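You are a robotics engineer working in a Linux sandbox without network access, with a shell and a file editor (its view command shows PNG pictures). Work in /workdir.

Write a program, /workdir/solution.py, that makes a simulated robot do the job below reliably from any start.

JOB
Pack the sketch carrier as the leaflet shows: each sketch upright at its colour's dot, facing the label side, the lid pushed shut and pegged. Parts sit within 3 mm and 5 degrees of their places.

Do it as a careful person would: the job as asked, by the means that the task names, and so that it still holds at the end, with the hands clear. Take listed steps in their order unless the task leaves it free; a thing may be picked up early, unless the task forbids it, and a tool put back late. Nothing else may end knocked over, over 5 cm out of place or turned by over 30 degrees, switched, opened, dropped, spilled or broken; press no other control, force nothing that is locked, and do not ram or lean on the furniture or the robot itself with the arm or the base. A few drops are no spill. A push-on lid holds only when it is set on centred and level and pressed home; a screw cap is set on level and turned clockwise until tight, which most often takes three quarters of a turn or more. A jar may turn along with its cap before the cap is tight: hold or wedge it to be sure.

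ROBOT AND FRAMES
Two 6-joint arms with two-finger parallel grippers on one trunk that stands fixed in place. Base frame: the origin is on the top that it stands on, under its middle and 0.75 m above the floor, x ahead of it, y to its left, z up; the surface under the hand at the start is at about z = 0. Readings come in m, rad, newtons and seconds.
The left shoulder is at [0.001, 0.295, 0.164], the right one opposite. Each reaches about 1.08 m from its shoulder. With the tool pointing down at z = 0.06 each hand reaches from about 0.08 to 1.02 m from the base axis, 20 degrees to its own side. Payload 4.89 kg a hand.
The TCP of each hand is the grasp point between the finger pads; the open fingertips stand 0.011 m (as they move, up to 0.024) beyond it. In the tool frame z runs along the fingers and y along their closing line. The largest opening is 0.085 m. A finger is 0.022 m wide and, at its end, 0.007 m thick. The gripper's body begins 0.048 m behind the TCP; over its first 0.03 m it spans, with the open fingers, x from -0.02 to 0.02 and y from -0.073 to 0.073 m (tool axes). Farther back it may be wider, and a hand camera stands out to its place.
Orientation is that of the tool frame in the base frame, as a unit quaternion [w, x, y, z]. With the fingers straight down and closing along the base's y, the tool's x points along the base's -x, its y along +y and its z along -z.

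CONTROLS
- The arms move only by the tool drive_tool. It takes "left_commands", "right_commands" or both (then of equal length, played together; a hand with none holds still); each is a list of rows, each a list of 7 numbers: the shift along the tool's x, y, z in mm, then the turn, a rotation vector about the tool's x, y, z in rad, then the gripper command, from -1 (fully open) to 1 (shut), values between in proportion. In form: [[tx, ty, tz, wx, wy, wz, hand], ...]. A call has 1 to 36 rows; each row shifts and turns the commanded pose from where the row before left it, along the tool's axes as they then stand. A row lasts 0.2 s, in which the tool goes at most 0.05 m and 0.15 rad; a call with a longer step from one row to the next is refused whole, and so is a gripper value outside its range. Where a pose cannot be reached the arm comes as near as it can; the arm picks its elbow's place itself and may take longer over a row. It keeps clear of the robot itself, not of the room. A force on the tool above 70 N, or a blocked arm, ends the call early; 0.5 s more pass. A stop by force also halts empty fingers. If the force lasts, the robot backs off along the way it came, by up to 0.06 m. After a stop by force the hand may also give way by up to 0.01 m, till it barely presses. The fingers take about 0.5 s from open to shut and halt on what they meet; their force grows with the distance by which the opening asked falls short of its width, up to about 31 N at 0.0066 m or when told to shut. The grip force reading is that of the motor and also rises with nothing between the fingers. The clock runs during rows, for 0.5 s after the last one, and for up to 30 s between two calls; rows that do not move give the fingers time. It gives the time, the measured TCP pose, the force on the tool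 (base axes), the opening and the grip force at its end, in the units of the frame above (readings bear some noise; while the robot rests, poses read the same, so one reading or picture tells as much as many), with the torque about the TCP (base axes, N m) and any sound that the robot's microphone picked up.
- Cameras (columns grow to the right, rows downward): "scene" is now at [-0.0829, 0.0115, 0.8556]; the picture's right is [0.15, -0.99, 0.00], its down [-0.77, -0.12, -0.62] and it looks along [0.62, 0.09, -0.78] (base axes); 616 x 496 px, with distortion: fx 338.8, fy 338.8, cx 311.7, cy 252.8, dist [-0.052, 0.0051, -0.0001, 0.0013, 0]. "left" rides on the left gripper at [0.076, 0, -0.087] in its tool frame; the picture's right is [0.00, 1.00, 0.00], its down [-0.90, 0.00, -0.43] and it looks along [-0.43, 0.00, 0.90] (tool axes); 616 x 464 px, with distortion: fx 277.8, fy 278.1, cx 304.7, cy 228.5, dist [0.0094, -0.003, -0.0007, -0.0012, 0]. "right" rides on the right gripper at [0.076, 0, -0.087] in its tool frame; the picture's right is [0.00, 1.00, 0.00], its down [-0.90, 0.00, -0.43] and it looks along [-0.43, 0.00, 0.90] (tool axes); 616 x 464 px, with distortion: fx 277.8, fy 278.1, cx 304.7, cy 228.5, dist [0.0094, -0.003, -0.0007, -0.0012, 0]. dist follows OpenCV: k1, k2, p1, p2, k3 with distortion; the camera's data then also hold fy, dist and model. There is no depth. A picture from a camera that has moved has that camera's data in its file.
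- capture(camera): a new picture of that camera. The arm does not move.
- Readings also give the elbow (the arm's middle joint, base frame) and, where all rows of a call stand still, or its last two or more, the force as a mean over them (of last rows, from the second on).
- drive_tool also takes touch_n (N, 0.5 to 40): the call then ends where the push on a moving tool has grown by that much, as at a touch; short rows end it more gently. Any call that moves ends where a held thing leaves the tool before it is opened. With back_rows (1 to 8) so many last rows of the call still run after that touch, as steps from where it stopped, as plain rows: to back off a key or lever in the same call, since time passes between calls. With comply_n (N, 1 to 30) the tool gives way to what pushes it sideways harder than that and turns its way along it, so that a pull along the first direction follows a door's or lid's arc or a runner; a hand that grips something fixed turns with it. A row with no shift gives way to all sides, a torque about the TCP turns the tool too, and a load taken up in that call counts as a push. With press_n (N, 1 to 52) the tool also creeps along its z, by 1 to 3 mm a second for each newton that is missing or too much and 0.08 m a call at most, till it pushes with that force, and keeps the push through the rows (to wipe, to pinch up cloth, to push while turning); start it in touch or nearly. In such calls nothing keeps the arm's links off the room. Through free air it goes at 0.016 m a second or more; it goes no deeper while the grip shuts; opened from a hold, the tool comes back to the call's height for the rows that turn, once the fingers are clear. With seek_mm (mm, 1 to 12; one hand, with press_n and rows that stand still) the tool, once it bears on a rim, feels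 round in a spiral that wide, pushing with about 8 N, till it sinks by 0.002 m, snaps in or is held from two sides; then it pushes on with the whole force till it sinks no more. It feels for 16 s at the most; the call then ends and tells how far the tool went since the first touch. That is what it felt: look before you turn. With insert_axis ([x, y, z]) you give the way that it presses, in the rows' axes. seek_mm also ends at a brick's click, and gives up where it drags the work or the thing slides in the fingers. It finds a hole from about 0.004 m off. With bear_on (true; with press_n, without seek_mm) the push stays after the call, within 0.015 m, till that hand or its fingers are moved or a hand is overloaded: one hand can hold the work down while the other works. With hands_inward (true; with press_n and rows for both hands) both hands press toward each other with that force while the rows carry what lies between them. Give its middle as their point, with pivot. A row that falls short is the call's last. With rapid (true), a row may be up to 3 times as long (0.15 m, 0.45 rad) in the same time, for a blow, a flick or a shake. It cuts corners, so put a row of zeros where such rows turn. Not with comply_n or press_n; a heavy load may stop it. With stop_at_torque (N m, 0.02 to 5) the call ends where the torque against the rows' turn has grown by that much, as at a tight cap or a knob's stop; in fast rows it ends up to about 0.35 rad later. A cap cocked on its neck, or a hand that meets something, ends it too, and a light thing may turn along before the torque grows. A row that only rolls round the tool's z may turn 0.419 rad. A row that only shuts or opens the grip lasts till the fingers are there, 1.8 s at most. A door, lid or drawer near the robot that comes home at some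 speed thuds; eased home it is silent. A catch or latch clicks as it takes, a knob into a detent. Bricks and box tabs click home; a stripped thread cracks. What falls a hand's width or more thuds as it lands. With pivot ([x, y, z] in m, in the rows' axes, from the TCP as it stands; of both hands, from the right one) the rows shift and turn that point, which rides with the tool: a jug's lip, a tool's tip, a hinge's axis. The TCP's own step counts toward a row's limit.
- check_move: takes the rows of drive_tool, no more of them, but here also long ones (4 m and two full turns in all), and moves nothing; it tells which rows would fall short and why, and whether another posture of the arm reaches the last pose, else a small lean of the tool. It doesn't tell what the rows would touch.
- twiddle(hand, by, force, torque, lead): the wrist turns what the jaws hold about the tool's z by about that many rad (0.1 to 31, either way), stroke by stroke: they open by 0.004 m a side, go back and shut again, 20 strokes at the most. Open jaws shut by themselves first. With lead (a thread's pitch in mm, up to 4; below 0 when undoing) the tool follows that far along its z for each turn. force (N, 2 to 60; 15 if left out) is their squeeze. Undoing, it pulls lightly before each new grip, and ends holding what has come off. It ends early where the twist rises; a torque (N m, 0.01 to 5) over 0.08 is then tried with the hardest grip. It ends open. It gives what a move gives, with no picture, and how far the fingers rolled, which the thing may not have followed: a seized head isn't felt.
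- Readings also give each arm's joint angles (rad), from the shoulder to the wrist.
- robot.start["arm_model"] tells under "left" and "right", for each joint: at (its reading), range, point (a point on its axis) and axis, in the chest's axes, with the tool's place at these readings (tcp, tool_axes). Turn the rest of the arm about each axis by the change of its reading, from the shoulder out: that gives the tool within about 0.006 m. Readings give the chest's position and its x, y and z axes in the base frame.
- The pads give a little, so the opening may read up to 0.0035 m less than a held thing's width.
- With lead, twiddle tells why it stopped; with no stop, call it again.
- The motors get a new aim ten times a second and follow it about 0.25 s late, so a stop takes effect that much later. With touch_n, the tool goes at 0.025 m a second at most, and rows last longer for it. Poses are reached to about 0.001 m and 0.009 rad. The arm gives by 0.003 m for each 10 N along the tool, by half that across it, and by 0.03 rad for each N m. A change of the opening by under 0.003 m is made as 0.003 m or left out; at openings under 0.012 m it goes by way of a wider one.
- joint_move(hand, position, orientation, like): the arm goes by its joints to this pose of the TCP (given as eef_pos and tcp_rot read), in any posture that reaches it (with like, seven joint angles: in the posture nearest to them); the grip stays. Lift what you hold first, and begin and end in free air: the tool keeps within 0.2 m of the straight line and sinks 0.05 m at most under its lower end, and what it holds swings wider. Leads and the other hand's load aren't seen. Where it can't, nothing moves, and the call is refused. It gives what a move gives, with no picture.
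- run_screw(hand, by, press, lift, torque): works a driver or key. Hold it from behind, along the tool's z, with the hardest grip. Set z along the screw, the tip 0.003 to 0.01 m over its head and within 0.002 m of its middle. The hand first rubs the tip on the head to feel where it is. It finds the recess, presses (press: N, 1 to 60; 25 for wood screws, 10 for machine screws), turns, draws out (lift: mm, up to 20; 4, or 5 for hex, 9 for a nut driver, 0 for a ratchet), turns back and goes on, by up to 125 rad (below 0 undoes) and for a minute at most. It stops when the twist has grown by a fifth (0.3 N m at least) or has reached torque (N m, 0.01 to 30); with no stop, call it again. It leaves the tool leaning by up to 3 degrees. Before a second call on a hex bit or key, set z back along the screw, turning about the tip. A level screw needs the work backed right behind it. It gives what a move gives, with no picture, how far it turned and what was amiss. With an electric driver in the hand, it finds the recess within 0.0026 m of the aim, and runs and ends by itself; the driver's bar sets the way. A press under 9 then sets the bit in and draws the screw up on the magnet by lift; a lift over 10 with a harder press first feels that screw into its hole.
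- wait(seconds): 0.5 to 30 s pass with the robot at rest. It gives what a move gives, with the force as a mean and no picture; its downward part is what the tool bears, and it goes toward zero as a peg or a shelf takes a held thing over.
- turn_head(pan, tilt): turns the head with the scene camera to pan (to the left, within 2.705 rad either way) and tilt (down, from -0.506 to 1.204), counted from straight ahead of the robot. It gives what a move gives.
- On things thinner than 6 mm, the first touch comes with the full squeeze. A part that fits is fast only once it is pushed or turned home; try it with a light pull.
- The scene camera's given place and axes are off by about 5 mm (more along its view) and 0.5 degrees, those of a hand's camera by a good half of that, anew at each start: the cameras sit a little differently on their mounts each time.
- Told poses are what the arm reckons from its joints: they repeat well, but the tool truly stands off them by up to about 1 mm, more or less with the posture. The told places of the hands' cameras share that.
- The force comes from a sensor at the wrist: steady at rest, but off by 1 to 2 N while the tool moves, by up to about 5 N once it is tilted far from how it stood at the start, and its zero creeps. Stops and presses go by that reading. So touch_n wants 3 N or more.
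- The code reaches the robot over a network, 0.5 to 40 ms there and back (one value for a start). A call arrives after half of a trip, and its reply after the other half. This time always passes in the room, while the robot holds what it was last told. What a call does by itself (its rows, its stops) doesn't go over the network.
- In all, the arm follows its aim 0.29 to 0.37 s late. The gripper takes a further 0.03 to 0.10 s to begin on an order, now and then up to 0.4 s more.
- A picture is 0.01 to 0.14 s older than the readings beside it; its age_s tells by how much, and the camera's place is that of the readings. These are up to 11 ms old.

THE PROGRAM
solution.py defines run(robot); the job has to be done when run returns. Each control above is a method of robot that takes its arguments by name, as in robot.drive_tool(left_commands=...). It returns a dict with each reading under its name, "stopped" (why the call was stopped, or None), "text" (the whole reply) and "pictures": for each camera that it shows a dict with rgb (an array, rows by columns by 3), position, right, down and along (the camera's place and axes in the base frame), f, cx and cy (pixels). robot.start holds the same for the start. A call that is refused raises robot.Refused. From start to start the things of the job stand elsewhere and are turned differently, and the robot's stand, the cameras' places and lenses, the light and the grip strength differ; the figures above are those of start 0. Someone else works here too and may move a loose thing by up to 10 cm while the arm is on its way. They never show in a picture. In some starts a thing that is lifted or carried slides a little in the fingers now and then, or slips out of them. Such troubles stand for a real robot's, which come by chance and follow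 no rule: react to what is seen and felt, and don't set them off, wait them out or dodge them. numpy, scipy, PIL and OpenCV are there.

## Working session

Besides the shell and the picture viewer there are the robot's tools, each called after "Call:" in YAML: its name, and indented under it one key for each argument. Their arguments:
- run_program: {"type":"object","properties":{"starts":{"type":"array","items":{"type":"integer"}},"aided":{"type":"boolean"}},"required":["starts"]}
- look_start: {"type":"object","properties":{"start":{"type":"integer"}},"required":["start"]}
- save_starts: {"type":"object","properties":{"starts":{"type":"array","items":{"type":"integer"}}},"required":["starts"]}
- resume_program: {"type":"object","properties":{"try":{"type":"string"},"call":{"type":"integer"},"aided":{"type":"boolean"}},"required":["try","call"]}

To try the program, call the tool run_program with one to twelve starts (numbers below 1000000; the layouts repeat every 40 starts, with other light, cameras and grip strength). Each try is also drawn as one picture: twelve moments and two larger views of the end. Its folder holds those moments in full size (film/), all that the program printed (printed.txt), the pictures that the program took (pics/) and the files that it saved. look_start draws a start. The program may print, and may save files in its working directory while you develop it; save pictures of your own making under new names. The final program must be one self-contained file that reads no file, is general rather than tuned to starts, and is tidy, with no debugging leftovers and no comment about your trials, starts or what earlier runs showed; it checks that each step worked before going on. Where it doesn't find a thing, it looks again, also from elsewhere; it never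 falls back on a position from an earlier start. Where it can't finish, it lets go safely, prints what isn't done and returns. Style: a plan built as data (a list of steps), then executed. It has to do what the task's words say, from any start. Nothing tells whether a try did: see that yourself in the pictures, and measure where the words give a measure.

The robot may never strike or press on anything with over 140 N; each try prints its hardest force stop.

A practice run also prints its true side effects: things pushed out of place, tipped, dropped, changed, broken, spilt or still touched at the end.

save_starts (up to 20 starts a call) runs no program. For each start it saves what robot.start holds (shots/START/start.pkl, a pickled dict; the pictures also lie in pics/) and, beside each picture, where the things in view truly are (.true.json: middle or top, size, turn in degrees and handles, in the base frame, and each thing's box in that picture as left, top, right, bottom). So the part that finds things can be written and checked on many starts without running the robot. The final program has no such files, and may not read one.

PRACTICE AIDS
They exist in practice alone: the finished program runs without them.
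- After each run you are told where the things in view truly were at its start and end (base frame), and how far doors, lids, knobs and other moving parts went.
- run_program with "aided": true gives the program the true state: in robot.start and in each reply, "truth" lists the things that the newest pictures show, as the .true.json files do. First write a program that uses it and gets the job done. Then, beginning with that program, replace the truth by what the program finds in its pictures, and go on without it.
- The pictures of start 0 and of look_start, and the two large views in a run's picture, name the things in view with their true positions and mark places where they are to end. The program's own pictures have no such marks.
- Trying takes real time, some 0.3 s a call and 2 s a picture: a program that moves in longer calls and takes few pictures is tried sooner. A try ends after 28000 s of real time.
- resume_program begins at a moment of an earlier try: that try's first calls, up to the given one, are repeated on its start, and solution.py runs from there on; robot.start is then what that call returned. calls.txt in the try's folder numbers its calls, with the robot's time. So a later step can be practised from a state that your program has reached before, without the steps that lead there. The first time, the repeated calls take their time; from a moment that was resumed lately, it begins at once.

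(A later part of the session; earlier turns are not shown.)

```bash
cd /workdir; cat src/i_job.py src/j_room.py src/k_sketches.py
```

```text
# ---------------------------------------------------------------- the job

class Job:
    """The hands, and what is known of the things."""

    def __init__(self, robot):
        self.robot = robot
        self.left, self.right = Hand(robot, "left"), Hand(robot, "right")
        self.carrier = self.lid = None
        self.stands, self.faces = {}, {}
        self.begun, self.packed, self.tried = set(), set(), []

    def other(self, hand):
        return self.right if hand is self.left else self.left

    def use(self, hand):
        """Gets the other hand out of this one's way."""
        self.other(hand).park()
        return hand

    def hand_for(self, point):
        return self.left if point[1] > self.carrier.origin[1] else self.right

    def scene(self):
        return View(self.robot.capture(camera="scene")["pictures"]["scene"])

    def overviews(self):
        """Pictures of the whole work place, each from somewhere else."""
        for hand, x, y in [(self.left, 0.52, 0.05), (self.right, 0.62, -0.12), (self.left, 0.62, 0.25), (self.right, 0.46, -0.25)]:
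            yield self.use(hand).look_from(Pose([x, y, 0.42], pointing(0)))

    def see_carrier(self, view):
        """Takes the carrier's pose from a picture; tells whether it showed."""
        dots = find_dots(view, self.carrier.point([0, DOT_Y, 0]), 0.09)
        dots = dots if len(dots) >= 3 else find_dots(view, self.carrier.origin, 0.26)
        carrier = fit_carrier(view, dots)
        self.carrier = carrier or self.carrier
        return carrier is not None

    def watch_carrier(self, hand, place, **options):
        """Looks at the carrier from a place in its frame, again if it has moved, and from beside if need be."""
        for aside in [0, 0, 0.015, -0.015, 0.03]:
            before = self.carrier
            view = hand.look_from(before * place.shifted([aside, 0, abs(aside)]), **options)
            if self.see_carrier(view) and np.linalg.norm(self.carrier.origin - before.origin) < 0.008:
                return view
        raise Unseen("the carrier's dots don't show")

    def on_carrier(self, point):
        return np.abs(self.carrier.inverse().point(point)[:2]).max() < CARRIER_HALF + 0.005

    def floor_at(self, view, pixel):
        """The height of what shows at a pixel: the carrier's top or the board."""
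        return RAIL_Z + 0.003 if self.on_carrier(view.onto(pixel, RAIL_Z)[0]) else BOARD_Z

    def first_go(self, name):
        first = name not in self.begun
        self.begun.add(name)
        return first


def find_carrier(job):
    for view in job.overviews():
        middle = view.onto(view.centre - [0, 60], RAIL_Z)[0]
        job.carrier = fit_carrier(view, find_dots(view, middle, 0.3))
        if job.carrier is not None:
            job.lid = find_lid(view, job.on_carrier)
            job.left.arm.leaflet_x = job.right.arm.leaflet_x = job.carrier.origin[0] - 0.29
            return
    raise Trouble("the carrier doesn't show")


def calibrate(job, side):
    """Finds out how a hand's camera sits, from the carrier's dots."""
    hand = job.use(getattr(job, side))
    hand.remount(np.zeros(7))
    job.watch_carrier(hand, Pose([0, 0.04, 0.3], pointing(-90)))
    sightings = []
    for z, yaw, tilt in [(0.3, -90, 0), (0.2, -90, -20), (0.2, -90, 25), (0.2, -90, 0), (0.2, 0, 0)]:
        hand.move(job.carrier * Pose([0, 0.04, z], pointing(yaw, tilt)), still=2)
        view = hand.look()
        dots = find_dots(view, job.carrier.point([0, DOT_Y, 0]), 0.09)
        sightings += [(view, dots)] * (len(dots) >= 3)
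    if len(sightings) < 4:
        raise Trouble("too few of the carrier's dots show")
    mount, carrier, miss = fit_mount(sightings, job.carrier)
    if miss > 0.8:
        raise Trouble("the pictures of the carrier don't agree")
    hand.remount(mount)
    job.carrier = carrier


# ---------------------------------------------------------------- keeping clear of things

def box_points(pose, half, spacing=0.007):
    grid = np.meshgrid(*(np.linspace(-size, size, 2 + int(2 * size / spacing)) for size in half))
    return pose.point(np.stack(grid, -1).reshape(-1, 3))


def carrier_points(job):
    walls = []
    for yaw, top in [(0, RIM_Z), (90, RAIL_Z), (180, RIM_Z), (270, RIM_Z)]:
        wall = job.carrier * flat_pose(0, 0, yaw) * Pose([CARRIER_HALF - 0.003, 0, (top + BOARD_Z) / 2])
        walls.append(box_points(wall, [0.003, CARRIER_HALF, (top - BOARD_Z) / 2]))
    return np.concatenate(walls)


def handle_points(lid):
    return box_points(lid.raised(-HANDLE_HALF[2]), HANDLE_HALF)


def obstacle_points(job, name, near):
    """Points near a place on the carrier, the leaflet, the lid's handle, the stands and all sketches but the named one."""
    leaflet = Pose(job.carrier.origin + [-0.18, 0.03, 0.135], about("y", -17))
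    points = [carrier_points(job), box_points(leaflet, [0, 0.27, 0.14], 0.02)]
    if job.lid is not None and name != "lid":
        points.append(handle_points(job.lid))
    for other, stand in job.stands.items():
        points.append(box_points(stand.at_height(STAND_TOP_Z - 0.005), [0.012, 0.035, 0.005]))
        if other != name:
            points.append(box_points(job.carrier * slot_of(other) if other in job.packed else stand, SKETCH_HALF * [0, 1, 1]))
    points = np.concatenate(points)
    return points[np.linalg.norm(points - near, axis=1) < 0.35]


def finger_reach(opening):
    """How far the fingertips stand beyond the TCP."""
    return 0.024 - 0.013 * (opening / 0.085) ** 2


def gripper_boxes(opening):
    """The middles and half sizes of boxes round the fingers, their links, the body, the wrist and the camera."""
    tip, half = finger_reach(opening), opening / 2
    x, width, length, first, last = np.array([
        (0, 0.011, half + 0.008, tip - 0.03, tip), (0, 0.012, half + 0.018, tip - 0.043, tip - 0.03),
        (0, 0.02, half + 0.032, tip - 0.065, tip - 0.043), (0, 0.02, min(half + 0.042, 0.073), tip - 0.08, tip - 0.065),
        (0, 0.02, 0.067, -0.095, tip - 0.08), (0, 0.04, 0.043, -0.16, -0.063), (0, 0.06, 0.06, -0.34, -0.16),
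        (0.07, 0.026, 0.03, -0.125, -0.075)]).T
    return np.c_[x, 0 * x, (first + last) / 2], np.c_[width, length, (last - first) / 2]


def gripper_points(tool, opening):
    return np.concatenate([box_points(tool * Pose(middle), half, 0.015) for middle, half in zip(*gripper_boxes(opening))])


def clearance(points, tool, opening):
    """How far the gripper would be from the points."""
    local = tool.inverse().point(points)
    return min((np.abs(local - middle) - half).max(1).min(initial=1.0) for middle, half in zip(*gripper_boxes(opening)))


def lowest_gripper_z(tool, opening):
    middles, halves = gripper_boxes(opening)
    return (tool.point(middles)[:, 2] - halves @ np.abs(tool.axes[2])).min()


# ---------------------------------------------------------------- packing a sketch

SKETCH_GRIP = Pose([0, 0, SKETCH_HEIGHT / 2 + 0.005], pointing(-90))


def slot_of(name):
    """Where a sketch is to end, in the carrier's frame."""
    return Pose([COLOURS[name].slot, SLOT_Y, SEAT_Z + SKETCH_HEIGHT / 2])


def sketch_spots(job, name):
    """Rough places where a sketch may be, from ever more pictures."""
    def pictures():
        yield job.scene()
        job.left.park()
        job.right.park()
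        yield job.scene()
        yield from job.overviews()

    for view in pictures():
        spots = [spot for spot in spot_sketch(view, name) if np.linalg.norm(spot - job.carrier.origin) < 0.55]
        yield from spots[:2]


def beside(point, aside):
    return Pose(point + [aside, -0.03, 0], pointing(-90)).at_height(0.21)


def sight_standing(job, name, spots):
    """A close picture of a sketch that stands at one of the spots, and its pose with x toward the robot."""
    for near in spots:
        hand = job.use(job.hand_for(near))
        for aside in (-0.09, -0.14, -0.09):
            if not hand.reaches(beside(near, aside)):
                continue
            view = hand.look_from(beside(near, aside), opening=0.015)
            sketch = find_sketch(view, name, near)
            if sketch is not None and sketch.axes[2, 2] > 0.9:
                off, near = np.linalg.norm((sketch.origin - near)[:2]), sketch.origin
                if off < 0.03:
                    return view, sketch
    raise Unseen("it doesn't show")


def locate_standing(job, name):
    """The pose of a sketch that stands upright; its painted face is sought on both sides, and noted at first sight."""
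    known = name in job.faces
    view, sketch = sight_standing(job, name, [job.stands[name].origin] if known else sketch_spots(job, name))
    faces = [face_image(side, sketch) for side in (view, job.hand_for(sketch.origin).look_from(beside(sketch.origin, 0.1)))]
    painted = np.argmax([detail_of(face) for face in faces])
    sketch = sketch * flat_pose(0, 0, 180 * painted)
    if not known:
        job.faces[name], job.stands[name] = faces[painted], sketch
    if abs(sketch.axes[2, 0]) > 0.1 or face_likeness(faces[painted], job.faces[name]) < 0.5:
        raise Unseen("it doesn't stand upright")
    return sketch


def take_standing(job, name):
    sketch = locate_standing(job, name)
    plumb = about("z", sketch.yaw) @ about("x", np.degrees(np.arcsin(sketch.axes[2, 1])))
    grasp = Pose((sketch * SKETCH_GRIP).point(0.015 * UP), plumb @ SKETCH_GRIP.axes).backed(0.015)
    hand = job.use(job.hand_for(sketch.origin))
    hand.travel(grasp.backed(0.06), opening=0.04)
    hand.take(grasp, SKETCH_THICKNESS)
    hand.lift()
    return hand


def take_sketch(job, name):
    try:
        return take_standing(job, name)
    except Unseen:
        if name not in job.faces:
            raise
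    return take_fallen(job, name)


def lower_into_slot(hand, seat):
    """Takes the held sketch past the high wall, then the rail, then the ribs; tells whether it got down.

    seat is the hand's pose with the sketch home.
    """
    def bottom_at(z, toward_rail=0.0):
        return seat.shifted(seat.axes[:, 0] * toward_rail).raised(z - SEAT_Z)

    hand.move(bottom_at(RIM_Z + 0.012, 0.003), step=0.015)
    if hand.move(bottom_at(RAIL_Z + 0.005, 0.003), step=0.003, touch=4):
        return False
    hand.move(bottom_at(RAIL_Z + 0.005), step=0.002, still=1)
    if hand.move(bottom_at(0.096), step=0.002, touch=4):
        return False
    if not hand.move(bottom_at(SEAT_Z + 0.008), step=0.005, touch=7):
        hand.move(bottom_at(SEAT_Z - 0.004), step=0.002, touch=4)
    return hand.pose.origin[2] < seat.origin[2] + 0.014


def insert_sketch(job, hand, name):
    hover = slot_of(name).shifted([0, -0.010, 0.128]) * SKETCH_GRIP
    for across, along in [(0, 0), (0, 0.001), (0, -0.001), (0.001, 0), (-0.001, 0), (0, 0.002), (0, -0.002)]:
        view = job.watch_carrier(hand, hover)
        hand.check_grip()
        grip = held_sketch(view, hand.pose * SKETCH_GRIP.inverse()).inverse() * hand.pose
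        if lower_into_slot(hand, job.carrier * slot_of(name).shifted([across, along, 0]) * grip):
            return hand.release(0.007, 0.04, -0.0012 * job.carrier.axes[:, 0])
        hand.move(hand.aim.at_height(Hand.TRAVEL_Z), step=0.015)
    raise Trouble("it doesn't go into its slot")


def sketch_is_packed(job, hand, name):
    try:
        view = job.watch_carrier(hand, Pose([COLOURS[name].slot, 0, Hand.TRAVEL_Z], pointing(-90)))
    except Unseen:
        return False
    return edge_shows(view, job.carrier * slot_of(name))


def pack_sketch(job, name):
    if job.first_go(name) or not sketch_is_packed(job, job.use(job.left), name):
        hand = take_sketch(job, name)
        insert_sketch(job, hand, name)
        hand.move(hand.aim.raised(0.02), opening=0.06)
        if not sketch_is_packed(job, hand, name):
            raise Trouble("it isn't in its slot")
    job.packed.add(name)
```

```bash
cd /workdir; cat src/l_fallen.py src/n_plan.py
```

```text
# ---------------------------------------------------------------- picking up a fallen sketch
# Its edges are counted in quarter turns from the picture's top.

SURE = 0.68
SLANTS = [(0, 0.016), (15, 0.014), (25, 0.012), (35, 0.014), (35, 0.011), (45, 0.012), (45, 0.009)]
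TIP_UP, CARRY_Z = 25, 0.29
Pinch = namedtuple("Pinch", "merit pose opening held")
Tilting = namedtuple("Tilting", "merit pose press edge pinches")
Drag = namedtuple("Drag", "merit press end")


def edge_frame(sketch, edge):
    """The frame in the middle of an edge, with z pointing away from the sketch."""
    return sketch * Pose(np.zeros(3), about("x", 90 * edge)) * Pose(UP * SKETCH_HALF[2 - edge % 2])


def turned_up(sketch):
    return sketch if sketch.axes[2, 0] > 0 else sketch * flat_pose(0, 0, 180)


def fallen_spots(job, name):
    """Rough poses of a dropped sketch, from pictures of ever more of the space that it may have got to."""
    stand = job.stands[name].origin
    for share, lean in [(0.3, [0, 0]), (0.9, [0, 0]), (0.3, [0.5, 0]), (0.3, [-0.5, 0]), (-0.3, [0, 0]), (0.5, [0, 0.6]), (0.5, [0, -0.6]), (1.6, [0, 0])]:
        point = stand + share * (job.carrier.origin - stand)
        hand = job.use(job.hand_for(point))
        pose = hand.facing(point, [*lean, 1], 0.4)
        if pose is not None:
            view = hand.look_from(pose, opening=0.015)
            job.see_carrier(view)
            sketch, sureness = find_fallen(view, name, job.faces[name], point, 0.22)
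            if sureness > 0.5:
                yield sketch


def sight_fallen(job, name, sketch, obstacles):
    """The sketch's pose from two close looks that agree; or None."""
    hand, fits = job.use(job.hand_for(sketch.origin)), []
    for aside in [(0, 0), (0.6, 0), (-0.6, 0), (0, 0.6), (0, -0.6)]:
        pose = hand.facing(sketch.origin, turned_up(sketch).axes[:, 0] + [*aside, 1], 0.25)
        if pose is None or clearance(obstacles, pose, 0.015) < 0.015:
            continue
        seen, sureness = find_fallen(hand.look_from(pose, opening=0.015), name, job.faces[name], sketch.origin, 0.06, [sketch])
        if sureness < SURE:
            continue
        sketch = turned_up(seen)
        for earlier in fits:
            for miss in ways_up(earlier.inverse() * sketch):
                if np.linalg.norm(miss.origin) < 0.005 and np.linalg.norm(turn_of(miss.axes)) < 0.12:
                    return earlier.nudged(np.r_[miss.origin, turn_of(miss.axes)] / 2)
        fits.append(sketch)
    return None


def drawback(job, pose):
    """Grows with earlier goes from about this pose, and with a wrist so far ahead that the upper arm leans over the leaflet."""
    def likeness(tried, back, spread):
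        apart = np.linalg.norm(pose.backed(back).origin - tried.backed(back).origin)
        return np.exp(-(apart / spread) ** 2) * (pose.axes[:, 1] @ tried.axes[:, 1]) ** 4

    again = sum(0.01 * likeness(tried, 0.1, 0.05) + 0.035 * likeness(tried, -0.02, 0.02) for tried in job.tried)
    return again + 0.1 * max(0, pose.backed(0.26).origin[0] - job.carrier.origin[0] - 0.15)


def best_first(options, count=20):
    return sorted(options, key=lambda option: -option.merit)[:count]


def untried(options):
    return [option for option in best_first(options) if option.merit > -0.025]


def pinches(job, sketch, obstacles):
    """Ways to get one finger under a raised edge and the other over it, with the tool steeper than the sketch."""
    for edge, offset, (slant, depth) in itertools.product(range(4), (0, 0.36, -0.36, 0.72, -0.72), SLANTS):
        wedge = depth * np.tan(np.radians(slant))
        opening = wedge + SKETCH_THICKNESS + 0.011
        frame = edge_frame(sketch, edge) * Pose([0, offset * SKETCH_HALF[1 + edge % 2], 0])
        for yaw in (-90, 90):
            grip = Pose(UP * (finger_reach(opening) - depth), pointing(yaw))
            pose = frame * Pose(np.zeros(3), about("y", slant)) * grip.shifted([wedge / 2, 0, 0])
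            if pose.axes[2, 2] < -0.5 and lowest_gripper_z(pose, opening) > BOARD_Z + 0.002:
                room = min(clearance(obstacles, pose, opening), clearance(obstacles, pose.backed(0.025), opening), 0.008)
                if room > 0.002:
                    merit = room - 0.00006 * slant + 0.4 * (depth - 0.016) - 0.002 * abs(offset) - drawback(job, pose)
                    yield Pinch(merit, pose, opening, (frame * grip).inverse() * sketch)


def can_pinch(hand, pinch):
    return hand.reaches(pinch.pose.backed(0.025), pinch.pose, pinch.pose.at_height(max(CARRY_Z, pinch.pose.origin[2] + 0.13)))


def close_on(job, hand, pinch):
    job.tried.append(pinch.pose)
    hand.travel(pinch.pose.backed(0.025), pinch.pose, opening=pinch.opening)
    hand.reach_for(pinch.pose)
    hand.move(opening=0.0, still=4)


def pinch_raised_edge(job, sketch, obstacles):
    """Shuts a hand on a sketch that has an edge off the board; gives the hand and how it holds it, or None."""
    for pinch in untried(pinches(job, sketch, obstacles)):
        hand = job.use(job.hand_for(pinch.pose.backed(0.2).origin))
        if can_pinch(hand, pinch):
            close_on(job, hand, pinch)
            return hand, pinch.held
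    return None


def swung(sketch, edge, degrees):
    """The motion that shoves a long edge of a lying sketch a little and raises it, with the opposite edge as the hinge."""
    hinge = edge_frame(sketch, edge) * Pose([-SKETCH_HALF[0], 0, -SKETCH_HEIGHT])
    return hinge * Pose(-UP * (0.003 + 0.00024 * degrees), about("y", degrees)) * hinge.inverse()


def tiltings(job, sketch, obstacles):
    """Ways for one hand to tip up a lying sketch, with a finger on its face and the other against an edge."""
    for edge, offset, yaw in itertools.product((0, 2), (-0.015, 0.015), (-90, 90)):
        frame = edge_frame(sketch, edge) * Pose([SKETCH_HALF[0], offset, -0.0395], about("y", 88))
        press, swing = frame * Pose(UP * finger_reach(0.085), pointing(yaw)), swung(sketch, edge, TIP_UP)
        room = min(clearance(obstacles, press, 0.085), clearance(obstacles, swing * press, 0.085), 0.008)
        options = best_first(pinches(job, swing * sketch, np.r_[obstacles, gripper_points(swing * press, 0.085)])) if room > 0.002 else []
        if options:
            yield Tilting(room + options[0].merit - drawback(job, swing * press), swing * press, press, edge, options)


def tip_up(job, hand, sketch, tilting):
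    """Tips up a lying sketch; gives how much higher than thought it lay."""
    job.tried.append(tilting.pose)
    press = tilting.press
    hand.move(press.raised(0.03), press.raised(0.01), step=0.015)
    if not hand.move(press.raised(-0.015), step=0.002, touch=4) or hand.pose.origin[2] > press.origin[2] + 0.005:
        raise Trouble("the fingers don't come down on it")
    felt = Pose(UP * (hand.pose.origin[2] - press.origin[2]))
    shoved = press.shifted(-0.003 * edge_frame(sketch, tilting.edge).axes[:, 2])
    hand.move(felt * swung(sketch, tilting.edge, 0) * shoved, felt * swung(sketch, tilting.edge, 0) * shoved.raised(-0.005), step=0.003)
    hand.move(*(felt * swung(sketch, tilting.edge, angle) * shoved.raised(-0.005) for angle in np.linspace(5, TIP_UP, 5)), step=0.006)
    if hand.read("ft_force")[2] < 3:
        raise Trouble("it doesn't tip up")
    return felt.raised(0.002)


def tip_up_and_pinch(job, sketch, obstacles):
    """Lets one hand tip up a sketch that lies flat, and shuts the other on it; gives that hand and how it holds it, or None."""
    options = untried(tiltings(job, sketch, obstacles)) if sketch.axes[2, 0] > 0.99 else []
    for tilting, helper in itertools.product(options, (job.hand_for(sketch.origin), job.other(job.hand_for(sketch.origin)))):
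        hand, above = job.other(job.use(helper)), tilting.pose.raised(0.025)
        if not helper.reaches(above, tilting.press, tilting.pose):
            continue
        helper.travel(above, tilting.press, tilting.pose, opening=0.085, still=2)
        pinch = next((pinch for pinch in tilting.pinches if can_pinch(hand, pinch)), None)
        if pinch is not None:
            close_on(job, hand, pinch._replace(pose=tip_up(job, helper, sketch, tilting) * pinch.pose))
            helper.move(helper.aim.backed(0.06), step=0.015)
            helper.park()
            return hand, pinch.held
    return None


def dragged(sketch, shift, obstacles):
    """The pose of a lying sketch after a drag, in which its low side stays down and the other rides on things; None if they bar it."""
    moved, slope = sketch.shifted(shift), np.degrees(np.arccos(sketch.axes[2, 0]))
    foot = flat_pose(0, 0, heading(-sketch.axes[:, 0])).shifted(moved.point(-SKETCH_HALF * np.sign(sketch.axes[2])))
    props = foot.inverse().point(obstacles[np.all(np.abs(moved.inverse().point(obstacles)[:, 1:]) < SKETCH_HALF[1:] + 0.002, 1)])
    slopes = np.degrees(np.arctan2(props[:, 2], props[:, 0]))
    if len(props) and (slopes.max() > 1.9 * slope or props[slopes.argmax(), 0] < 1.2 * foot.inverse().point(moved.origin)[0]):
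        return None
    return foot * Pose(np.zeros(3), about("y", slope - slopes.max(initial=0))) * foot.inverse() * moved


def drags(job, sketch, obstacles):
    """Ways to drag a sketch with shut fingers: to where it can be pinched, or else to where there is more room."""
    uphill = about("z", heading(-sketch.axes[:, 0]))
    for up, aside in itertools.product((0, 0.014, 0.028, -0.04), (0, 0.022, -0.022, 0.044, -0.044)):
        end = dragged(sketch, uphill @ [up, aside, 0], obstacles) if up or aside else None
        if end is not None:
            room = np.linalg.norm(obstacles - end.origin, axis=1).min(initial=0.2)
            merit = max((pinch.merit for pinch in pinches(job, end, obstacles)), default=room - 1)
            spot = [SKETCH_HALF[0], *(-0.015 * uphill[:, 0] @ sketch.axes[:, 1:])]
            for yaw in (-90, 0, 90, 180):
                poses = [Pose(pose.point(spot), pointing(yaw)).backed(finger_reach(0)) for pose in (sketch, end)]
                if all(clearance(obstacles, pose, 0) > 0.003 for pose in poses):
                    yield Drag(merit - 0.02 * abs(aside), *poses)


def drag_free(job, sketch, obstacles):
    hand = job.use(job.hand_for(sketch.origin))
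    drag = next((drag for drag in best_first(drags(job, sketch, obstacles)) if hand.reaches(drag.press, drag.end)), None)
    if drag is None:
        raise Trouble("there is no room for the fingers round it")
    hand.travel(drag.press.raised(0.015), drag.press, drag.end, opening=0.001)
    if hand.move(drag.press.raised(-0.01), step=0.002, touch=4):
        hand.move(hand.aim.shifted(drag.end.origin - drag.press.origin).raised(-0.001), step=0.003, touch=15)
    hand.move(hand.aim.raised(0.03), step=0.01)


def held_out(job, hand, held, yaw):
    """The pose in which a hand holds a sketch out to the other one."""
    axes = pointing(yaw, 45 * np.sign(yaw) * hand.outward)
    place = [max(job.carrier.origin[0] + 0.03, 0.56), job.carrier.origin[1] + 0.18, 0.2]
    return Pose(place - axes @ held.origin, axes)


def inspect_held(job, hand, name, held):
    """The sketch's pose in the hand's frame, from a look at its painted face by the other hand's camera."""
    other = job.other(hand)
    yaws = sorted((-90, 90), key=lambda yaw: (held_out(job, hand, held, yaw) * held).axes[0, 0])
    for lean, yaw in itertools.product((0.35, 0.7), yaws):
        job.use(hand).travel(held_out(job, hand, held, yaw))
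        hand.check_grip()
        guess = hand.pose * held
        pose = other.facing(guess.origin, [-0.9, lean * other.outward, 1], 0.27)
        sketch = None if pose is None else find_held(other.look_from(pose, opening=0.015), job.faces[name], guess)
        if sketch is not None:
            seen = hand.pose.inverse() * sketch
            return Pose(seen.origin * [1, 0, 1], seen.axes)
    raise Trouble("its painted face doesn't show")


def hand_over(job, hand, held):
    """Passes a sketch on, to be taken by its top edge or else by a side; gives its pose in the new grip."""
    other, offers = job.other(hand), []
    for yaw, edge in itertools.product((-90, 90), range(4)):
        pose = held_out(job, hand, held, yaw)
        frame = edge_frame(pose * held, edge)
        if frame.axes[:, 2] @ unit(UP + [0, other.outward, 0]) > 0.7:
            offers.append((min(edge, 4 - edge), pose, frame.backed(SKETCH_HALF[2]) * SKETCH_GRIP))
    _, pose, grasp = min(offers, key=lambda offer: offer[0])
    job.use(hand).travel(pose)
    other.travel(grasp.backed(0.05), grasp, opening=0.03)
    hand.check_grip()
    other.take(grasp, SKETCH_THICKNESS)
    other.picked_at = grasp.raised(BOARD_Z - lowest_z(pose * held))
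    hand.release(0.03, 0.05)
    hand.park()
    return grasp.inverse() * pose * held


def locate_fallen(job, name):
    """The pose of a dropped sketch, and points on the things round it."""
    for other in COLOURS:
        if other not in job.stands:
            with contextlib.suppress(Unseen):
                job.stands[other] = sight_standing(job, other, sketch_spots(job, other))[1]
    for rough in fallen_spots(job, name):
        obstacles = obstacle_points(job, name, rough.origin)
        sketch = sight_fallen(job, name, rough, obstacles)
        if sketch is not None:
            return sketch, obstacles
    raise Unseen("it doesn't show")


def pinch_fallen(job, name):
    """Gives a hand that is shut on the dropped sketch, and the sketch's pose in its frame."""
    for _ in range(3):
        sketch, obstacles = locate_fallen(job, name)
        taken = pinch_raised_edge(job, sketch, obstacles) or tip_up_and_pinch(job, sketch, obstacles)
        if taken is not None:
            return taken
        drag_free(job, sketch, obstacles)
    raise Trouble("there is no room for the fingers round it")


def take_fallen(job, name):
    """Picks up a dropped sketch and passes it from hand to hand till one has it by its top edge."""
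    hand, held = pinch_fallen(job, name)
    hand.check_grip()
    hand.lift(CARRY_Z)
    for _ in range(6):
        held = inspect_held(job, hand, name, held)
        off = held * SKETCH_GRIP
        if np.linalg.norm(off.origin) < 0.005 and np.linalg.norm(turn_of(off.axes)) < 0.05:
            job.use(hand).picked_at = job.stands[name] * SKETCH_GRIP
            return hand
        hand, held = job.other(hand), hand_over(job, hand, held)
    raise Trouble("it can't be turned upright")


# ---------------------------------------------------------------- the plan

def clear_hands(job):
    for hand in sorted((job.left, job.right), key=lambda hand: hand.picked_at is not None):
        hand.clear()


Step = namedtuple("Step", "what action arguments")
PLAN = [
    Step("find the carrier", find_carrier, ()),
    *(Step(f"calibrate the {side} camera", calibrate, (side,)) for side in ("left", "right")),
    *(Step(f"pack the {name} sketch", pack_sketch, (name,)) for name in COLOURS),
    Step("slide the lid shut", shut_lid, ()),
    Step("peg the lid", peg_lid, ()),
    Step("take the hands away", clear_hands, ()),
]
GOES, ROUNDS = 3, 3


def carry_out(job, step):
    """Tries a step till it works; after a go that didn't, the hands are emptied and taken away."""
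    for _ in range(GOES):
        try:
            step.action(job, *step.arguments)
            return True
        except (Trouble, job.robot.Refused) as trouble:
            print(f"{step.what}: {trouble}")
        with contextlib.suppress(Trouble, job.robot.Refused):
            clear_hands(job)
    return False


def run(robot):
    """Steps of one kind may come in any order, so one that doesn't work is taken up again after the others."""
    job, undone = Job(robot), list(PLAN)
    while undone:
        stage = [step for step in undone if step.action is undone[0].action]
        for step in stage * ROUNDS:
            if step in undone and carry_out(job, step):
                undone.remove(step)
        if any(step in undone for step in stage):
            print("Not done: " + "; ".join(step.what for step in undone))
            return
    print("The carrier is packed, shut and pegged.")
```

```bash
cd /workdir; cat src/m_lidpeg.py src/f_peg.py
```

```text
# ---------------------------------------------------------------- shutting the lid

LID_GRIP_HEIGHT = 0.005
MOUTH_Y = 0.0715
BACKSTOP = Pose([0, -0.094, 0.085], pointing(-90, 45))


def lid_grips():
    return [Pose(UP * LID_GRIP_HEIGHT, pointing(yaw)) for yaw in (0, 180)]


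def lid_at(front, lift=0.0):
    """The lid in line with its groove and its front edge at that y, in the carrier's frame."""
    return Pose([0, front - LID_FRONT, LID_SHUT.origin[2] + lift])


def lid_spots(job):
    """Rough poses of the lid: where it was seen before, then from ever more pictures."""
    for lid in itertools.chain([job.lid], (find_lid(view, job.on_carrier) for view in job.overviews())):
        if lid is not None and not job.on_carrier(lid.origin):
            yield lid


def locate_lid(job, hand):
    """The lid's pose and the grip for it; the hand ends right above that grip."""
    for lid in lid_spots(job):
        job.use(hand)
        for _ in range(4):
            grips = [grip for grip in lid_grips() if hand.reaches((lid * grip).raised(0.12), lid * grip, job.carrier * lid_at(DOT_Y, 0.1) * grip)]
            if not grips:
                break
            before, lid = lid, find_lid(hand.look_from((lid * grips[0]).raised(0.12), opening=0.04), job.on_carrier)
            if lid is None:
                break
            if np.linalg.norm(lid.origin - before.origin) < 0.008 and abs(wrapped(lid.yaw - before.yaw)) < 10:
                return lid, grips[0]
    raise Trouble("it doesn't show")


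def brace_carrier(job, hand):
    """Sets open fingers behind the carrier, which would slide away from a push."""
    hand.travel(job.carrier * BACKSTOP.shifted([0, -0.02, 0]), opening=0.085)
    hand.move(job.carrier * BACKSTOP, step=0.003, touch=4)


def unbrace_carrier(job, hand):
    hand.move(job.carrier * BACKSTOP.shifted([0, -0.03, 0.01]), step=0.015)
    hand.park()


def enter_groove(job, hand, grip):
    """Feels for the rail with the lid's front edge and slides it a little way in; gives the height found, or None."""
    def tool_at(front, lift):
        return job.carrier * lid_at(front, lift) * grip

    hand.move(tool_at(MOUTH_Y, 0.016), step=0.02)
    if not hand.move(tool_at(MOUTH_Y, -0.006), step=0.0015, touch=3):
        return None
    found = hand.pose.origin[2] - tool_at(MOUTH_Y, 0).origin[2]
    for lift in found + np.array([0.0, 0.0007, -0.0007, 0.0014]):
        hand.move(tool_at(MOUTH_Y, lift), step=0.003, still=1)
        if not hand.move(tool_at(0.04, lift), step=0.003, touch=8):
            return lift
    return None


def lid_in_groove(job, hand):
    """The lid's pose in the carrier's frame, or None if it is not in its groove."""
    for yaw in (0, 20):
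        view = job.watch_carrier(hand, Pose([0, 0.04, 0.23], pointing(yaw)), opening=0.04)
        lid = find_lid_in_groove(view, job.carrier)
        if lid is not None:
            return job.carrier.inverse() * lid
    return None


def in_line(lid):
    return lid is not None and abs(lid.origin[0]) < 0.0016


def is_shut(lid):
    return in_line(lid) and lid.origin[1] - LID_SHUT.origin[1] < 0.002


def take_lid(job, hand):
    lid, grip = locate_lid(job, hand)
    hand.take(lid * grip, 2 * HANDLE_HALF[1])
    hand.lift()
    return grip


def draw_lid_out(job, hand, lid):
    """Takes a lid that lies askew on the carrier and draws it back off the rail."""
    grip = lid_grips()[0]
    hand.take(job.carrier * lid * grip, 2 * HANDLE_HALF[1])
    hand.move(hand.aim.shifted(job.carrier.axes[:, 1] * (lid_at(0.095).origin[1] - lid.origin[1])), step=0.008)
    hand.picked_at = hand.aim.shifted(job.carrier.axes[:, 1] * 0.01).at_height(BOARD_Z + HANDLE_HEIGHT + LID_GRIP_HEIGHT)
    return grip


def slide_lid_in(job, hand, helper, grip):
    """Slides the held lid into its groove, almost to the end."""
    hover = lid_at(0.095, 0.035) * grip
    hand.travel(job.carrier * hover)
    brace_carrier(job, helper)
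    for across in (0, 0.0012, -0.0012):
        view = job.watch_carrier(hand, hover)
        hand.check_grip()
        held = Pose([across, 0, 0]) * held_lid(view, hand.pose * grip.inverse()).inverse() * hand.pose
        lift = enter_groove(job, hand, held)
        if lift is not None:
            hand.picked_at = None
            hand.move(job.carrier * LID_SHUT.shifted([0, 0.008, lift]) * held, step=0.005, touch=14)
            return hand.move(opening=0.04, still=3)
        hand.move(job.carrier * lid_at(0.095, 0.02) * grip, step=0.005)
    raise Trouble("it doesn't go into its groove")


def push_lid_home(job, hand):
    """Pushes the handle with one of the open fingers that stand round it, till the lid stops."""
    toward_rail = job.carrier.axes[:, 1]
    travel = (hand.aim.origin - (job.carrier * LID_SHUT).origin) @ toward_rail + 0.011
    if not hand.move(hand.aim.shifted(-toward_rail * (travel - 0.003)), step=0.005, touch=14):
        hand.move(hand.aim.shifted(-toward_rail * 0.015), step=0.002, touch=12)
    hand.move(hand.aim.shifted(toward_rail * 0.006), hand.aim.shifted(toward_rail * 0.006).raised(0.03), step=0.01)


def shut_lid(job):
    hand, helper = job.left, job.right
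    lid = None if job.first_go("lid") else lid_in_groove(job, job.use(hand))
    if not is_shut(lid):
        if in_line(lid):
            brace_carrier(job, helper)
            hand.reach_for(job.carrier * lid * lid_grips()[0])
        else:
            slide_lid_in(job, hand, helper, take_lid(job, hand) if lid is None else draw_lid_out(job, hand, lid))
        push_lid_home(job, hand)
        unbrace_carrier(job, helper)
        if not is_shut(lid_in_groove(job, hand)):
            raise Trouble("it isn't shut")
    job.lid = job.carrier * LID_SHUT


# ---------------------------------------------------------------- pegging the lid

PEG_DEPTH, PEG_PLAY, PEG_OPENING = 0.0175, 0.010, 0.03
PEG_SEARCH = [(0.13, -0.08, 90, 0.36), (0.13, -0.05, -90, 0.36), (0.1, -0.22, 90, 0.36), (0.0, 0.0, 90, 0.36), (0.13, 0.12, -90, 0.36),
              (-0.08, -0.15, 0, 0.4), (-0.08, 0.18, -45, 0.4), (0.05, -0.4, 90, 0.4), (0.05, 0.33, -90, 0.4), (-0.15, 0.0, 180, 0.36)]


def peg_hand(job, point):
    return job.use(job.hand_for(point - [0, 0.11, 0]))


def peg_spots(job):
    """Rough poses of the peg, from pictures of ever more of the space round the carrier."""
    for x, y, yaw, distance in PEG_SEARCH:
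        point = job.carrier.origin + [x, y, 0.03]
        hand = peg_hand(job, point)
        pose = hand.vantage(point, yaw, distance, above=0.2)
        if hand.reaches(pose):
            yield from (peg for peg, _ in find_peg(hand.look_from(pose, opening=PEG_OPENING), point, 0.2, job.floor_at)[:2])


def sight_peg(job, hand, peg):
    """The peg's pose from two close looks across each other; or None."""
    earlier = []
    for yaw in job.carrier.yaw + np.array([90, 0, 165, -90, 135, 45, -45, -135]):
        pose = hand.vantage(peg.origin, yaw, 0.26)
        line = np.linspace(peg.origin, (pose * hand.camera).origin, 20)
        blocked = peg.origin[2] < RAIL_Z and any(job.on_carrier(point) and point[2] < RIM_Z + 0.02 for point in line)
        if blocked or any(not 70 < abs(wrapped(yaw - before)) < 140 for before, _ in earlier) or not hand.reaches(pose):
            continue
        view = hand.look_from(pose, opening=PEG_OPENING)
        for peg, outline in find_peg(view, peg.origin, 0.14, job.floor_at)[:1]:
            for _, sighting in earlier:
                miss, fitted = fit_any_peg([sighting, (view, outline)], job.floor_at(view, outline.mean(0)))
                if miss < 0.0013:
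                    return fitted
            earlier = [(yaw, (view, outline))]
    return None


def points_away(held):
    """Whether a peg held like this can go into its hole: its pin points away from the hand."""
    return held.axes[2, 2] < -0.6


def peg_holds(job, peg):
    """Upright frames on the peg, and its width along their y: across its head and, if it lies, from end to end."""
    if abs(peg.axes[2, 2]) > 0.9:
        return [(flat_pose(0, 0, job.carrier.yaw + yaw).shifted(peg.origin), 2 * PEG_RADIUS) for yaw in range(-135, 181, 45)]
    ends = [(flat_pose(0, 0, heading(peg.axes[:, 2]) + yaw).shifted(peg.point(-UP * PEG_RADIUS)), PEG_LENGTH) for yaw in (90, -90)]
    return ends + [(Pose(peg.origin, about("z", heading(peg.axes[:, 2]) + yaw) @ about("x", roll)), 2 * PEG_RADIUS)
                   for yaw in (0, 180) for roll in (0, 15, -15)]


def peg_grasps(job, peg):
    """Grasps on the peg that keep the gripper off what it rests on and off the things round it."""
    obstacles, floor = obstacle_points(job, None, peg.origin), peg.point(PEG_SURFACE)[:, 2].min()
    for (frame, width), tilt, shift in itertools.product(peg_holds(job, peg), (0, 12, -12, 24, -24, 45, -45), (0, 0.0035, -0.0035, 0.007, -0.007)):
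        grasp, opening = frame * Pose(np.zeros(3), pointing(0, tilt)) * Pose([shift, 0, -PEG_DEPTH]), width + PEG_PLAY
        short = max(0, *((lowest_gripper_z(grasp, gap) - floor - 0.0007) / grasp.axes[2, 2] for gap in (width, opening)))
        grasp = grasp.backed(short)
        room = min(0.012, *(clearance(obstacles, grasp.backed(back), opening) for back in (0, 0.05, 0.1)))
        if short < 0.004 and room > -0.002:
            held = grasp.inverse() * peg
            awkward = short + 0.5 * abs(shift) + 0.0003 * abs(tilt - 1) + 0.000005 * abs(wrapped(frame.yaw - 90)) + 0.1 * width
            yield Pinch(room + 10 * min(room - 0.003, 0) + 0.021 * points_away(held) - awkward - drawback(job, grasp), grasp, opening, held)


def locate_peg(job):
    """A hand that stands ready to take the peg, and its grasp."""
    for peg in peg_spots(job):
        for _ in range(3):
            hand = peg_hand(job, peg.origin)
            peg = sight_peg(job, hand, peg)
            grasps = [] if peg is None else best_first(peg_grasps(job, peg), 100)
            grasp = next((grasp for grasp in grasps if hand.reaches(grasp.pose.backed(0.1), grasp.pose)), None)
            if grasp is None:
                break
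            if peg_shows(hand.look_from(grasp.pose.backed(0.1), grasp.pose, opening=grasp.opening), peg, 0.004):
                return hand, grasp
    raise Trouble("it doesn't show where it can be taken")


def lay_peg_down(job, hand, grasp):
    """Lays the held peg beside the carrier, with its head toward this hand's side."""
    place = job.carrier.origin + [0.02, 0.14 * hand.outward, BOARD_Z + PEG_RADIUS]
    for yaw in 90 * hand.outward + np.array([0, 20, -20, 40, -40]):
        rolled = [Pose(place, about("z", yaw) @ about("y", 90) @ about("z", roll)) * grasp.held.inverse() for roll in range(0, 360, 3)]
        pose = min(rolled, key=lambda pose: pose.axes[2, 2])
        if clearance(carrier_points(job), pose, grasp.opening) > 0.003 and hand.reaches(pose):
            hand.travel(pose.raised(0.015))
            hand.move(pose.raised(-0.003), step=0.002, touch=3)
            return hand.release(grasp.opening, 0.03)
    raise Trouble("it can't be laid down")


def take_peg(job):
    """Gives the hand that has the peg, and the peg's pose in its frame."""
    for _ in range(3):
        hand, grasp = locate_peg(job)
        job.tried.append(grasp.pose)
        hand.take(grasp.pose, grasp.opening - PEG_PLAY)
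        hand.lift()
        if points_away(grasp.held):
            return hand, grasp.held
        lay_peg_down(job, hand, grasp)
    raise Trouble("it can't be turned upright")


def peg_seat(job, hand, held):
    """A pose of the hand in which the held peg is home and the gripper is clear of the carrier."""
    obstacles = np.r_[carrier_points(job), handle_points(job.carrier * LID_SHUT)]
    tilt = np.degrees(np.arctan2(held.axes[0, 2], -held.axes[2, 2]))
    turns = [pointing(yaw, tilt) for yaw in (90, -90, 0, 45, -45, 135, -135, 180)]
    seats = [job.carrier * Pose(PEG_HOME.origin - axes @ held.origin, axes) for axes in turns]
    for seat in sorted(seats, key=lambda seat: round(drawback(job, seat), 3)):
        if clearance(obstacles, seat.raised(0.01), PEG_OPENING) > 0.003 and hand.reaches(seat.raised(0.05), seat):
            return seat
    raise Trouble("the hand cannot bring it to its hole")


def insert_peg(job, hand, held):
    """Lowers the peg till it goes into the hole."""
    job.watch_carrier(hand, Pose([0, 0.075, 0.215], pointing(90)))
    seat = peg_seat(job, hand, held)
    hand.travel(seat.raised(0.05), seat)
    tries = [radius * np.array([np.sin(angle), -np.cos(angle), 0]) for radius, count in [(0, 1), (0.0017, 6), (0.0033, 10)]
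             for angle in np.linspace(0, 2 * np.pi, count, endpoint=False)]
    for offset in tries:
        hand.check_grip()
        goal = seat.shifted(offset)
        hand.move(goal.raised(0.03), step=0.015, still=1)
        hand.move(goal.raised(-0.003), step=0.002, touch=9)
        if hand.pose.origin[2] < goal.origin[2] + 0.0125:
            return hand.release(PEG_OPENING, 0.03)
        hand.move(goal.raised(0.03), step=0.01)
    raise Trouble("it doesn't go into its hole")


def peg_is_home(job, hand):
    view = job.watch_carrier(hand, Pose([0, 0.06, 0.21], pointing(90)))
    return peg_shows(view, job.carrier * PEG_HOME, 0.002)


def peg_lid(job):
    if job.first_go("peg") or not peg_is_home(job, job.use(job.right)):
        hand, held = take_peg(job)
        insert_peg(job, hand, held)
        if not peg_is_home(job, hand):
            raise Trouble("it isn't in its hole")


# ---------------------------------------------------------------- finding the peg
# The peg's frame has its origin in the middle of the head, and z away from the pin.

PEG_RADIUS, PEG_LENGTH, PEG_STANDING_HEIGHT = 0.008, 0.032, 0.024
PEG_HOME = Pose([0, HOLE_Y, 0.121])
PEG_SURFACE = np.array([[radius * np.cos(angle), radius * np.sin(angle), z]
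                        for radius, z in [(0.0061, 0.008), (0.008, 0.0053), (0.008, -0.006), (0.0022, -0.023)]
                        for angle in np.linspace(0, 2 * np.pi, 32, endpoint=False)])
COMPASS = np.array([[np.cos(angle), np.sin(angle)] for angle in np.linspace(0, 2 * np.pi, 24, endpoint=False)]).T


def above_ground(values):
    """How far each cell of a patch lies above the level of those round it."""
    ground = cv2.medianBlur(np.clip(values * 100 + 50, 0, 255).astype(np.uint8), 81)
    return values - (ground / 100 - 0.5)


def brass_outlines(view, middle, reach):
    """The outlines, in pixels, of the peg-sized patches of brass within reach of a point."""
    step = 0.0005
    image, points = view.patch(Pose(middle), reach + 0.02, reach + 0.02, step)
    red, green, blue = cv2.split(logged(cv2.GaussianBlur(image, (0, 0), 1)))
    brassy = above_ground(2 * green - blue - red) * (red > green - 0.05)
    near_brass = cv2.dilate((brassy > 0.3).astype(np.uint8), ring(0, 15).astype(bool).astype(np.uint8), iterations=2) > 0
    glare = (above_ground(green - 4) > 0.12) & (green > np.log(222))
    for outline, _ in blobs(((brassy > 0.17) | glare) & near_brass, 300, 7):
        size = np.array(cv2.minAreaRect(outline)[1]) * step
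        if 0.011 < size.min() < 0.03 and size.max() < 0.055:
            yield view.project(points[tuple(outline.astype(int).T[::-1])])


def fit_peg(sightings, guess, freedom):
    """By how far the peg misses its outlines in some pictures, and the pose near a guess in which it fills them best."""
    def misses(values):
        surface = guess.nudged(values[:6] * freedom).point(PEG_SURFACE)
        gaps = [((view.project(surface) @ COMPASS).max(0) - (outline @ COMPASS).max(0))
                * 1000 * np.linalg.norm(guess.origin - view.pose.origin) / view.focal[0] for view, outline in sightings]
        return np.r_[np.concatenate(gaps) + values[6], 0.1 * values[:6], 2 * values[6]]

    fit = least_squares(misses, np.zeros(7), loss="soft_l1", f_scale=0.5, max_nfev=25)
    return np.sqrt(np.mean(fit.fun ** 2)) / 1000, guess.nudged(fit.x[:6] * freedom)


def fit_any_peg(sightings, floor):
    """As fit_peg, for a peg that stands on its pin, stands on its head or lies, at about the height floor.

    Two pictures also tell its height and its slope; the less likely attitudes count as worse fits.
    """
    view, outline = sightings[-1]
    middle = view.onto((outline.min(0) + outline.max(0)) / 2, floor + 0.015)[0]
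    rise, lying = 0.01 * (len(sightings) > 1), [about("z", yaw) @ about("y", 90) for yaw in range(0, 360, 90)]
    guesses = [(0.0, np.eye(3), PEG_STANDING_HEIGHT, [0.01, 0.01, rise, 0, 0, 0]), (0.0004, about("x", 180), PEG_RADIUS, [0.01, 0.01, rise, 0, 0, 0])]
    guesses += [(0.0002 + 0.03 * free, axes, PEG_RADIUS, [free, 0.01, 0.01, 0.5, 20 * free, 0]) for axes in lying for free in {0, rise}]
    fits = []
    for doubt, axes, height, freedom in guesses:
        miss, pose = fit_peg(sightings, Pose(middle, axes).at_height(floor + height), np.array(freedom))
        fits.append((miss + doubt, pose))
    return min(fits, key=lambda fit: fit[0])


def find_peg(view, near, reach, floor_at):
    """The rough poses and the outlines of what could be the peg, the likeliest first.

    floor_at tells the height of what shows at a pixel of a picture.
    """
    fits = [(*fit_any_peg([(view, outline)], floor_at(view, outline.mean(0))), outline) for outline in brass_outlines(view, near, reach)]
    return [(pose, outline) for miss, pose, outline in sorted(fits, key=lambda fit: fit[0]) if miss < 0.0018]


def peg_shows(view, peg, within):
    """Whether a picture shows the peg in this pose, give or take a shift."""
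    freedom = 0.01 * np.r_[np.abs(peg.axes[2]) < 0.8, 0, 0, 0]
    fits = [fit_peg([(view, outline)], peg, freedom) for outline in brass_outlines(view, peg.origin, 0.02)]
    return any(miss < 0.0012 and np.linalg.norm(pose.origin - peg.origin) < within for miss, pose in fits)
```

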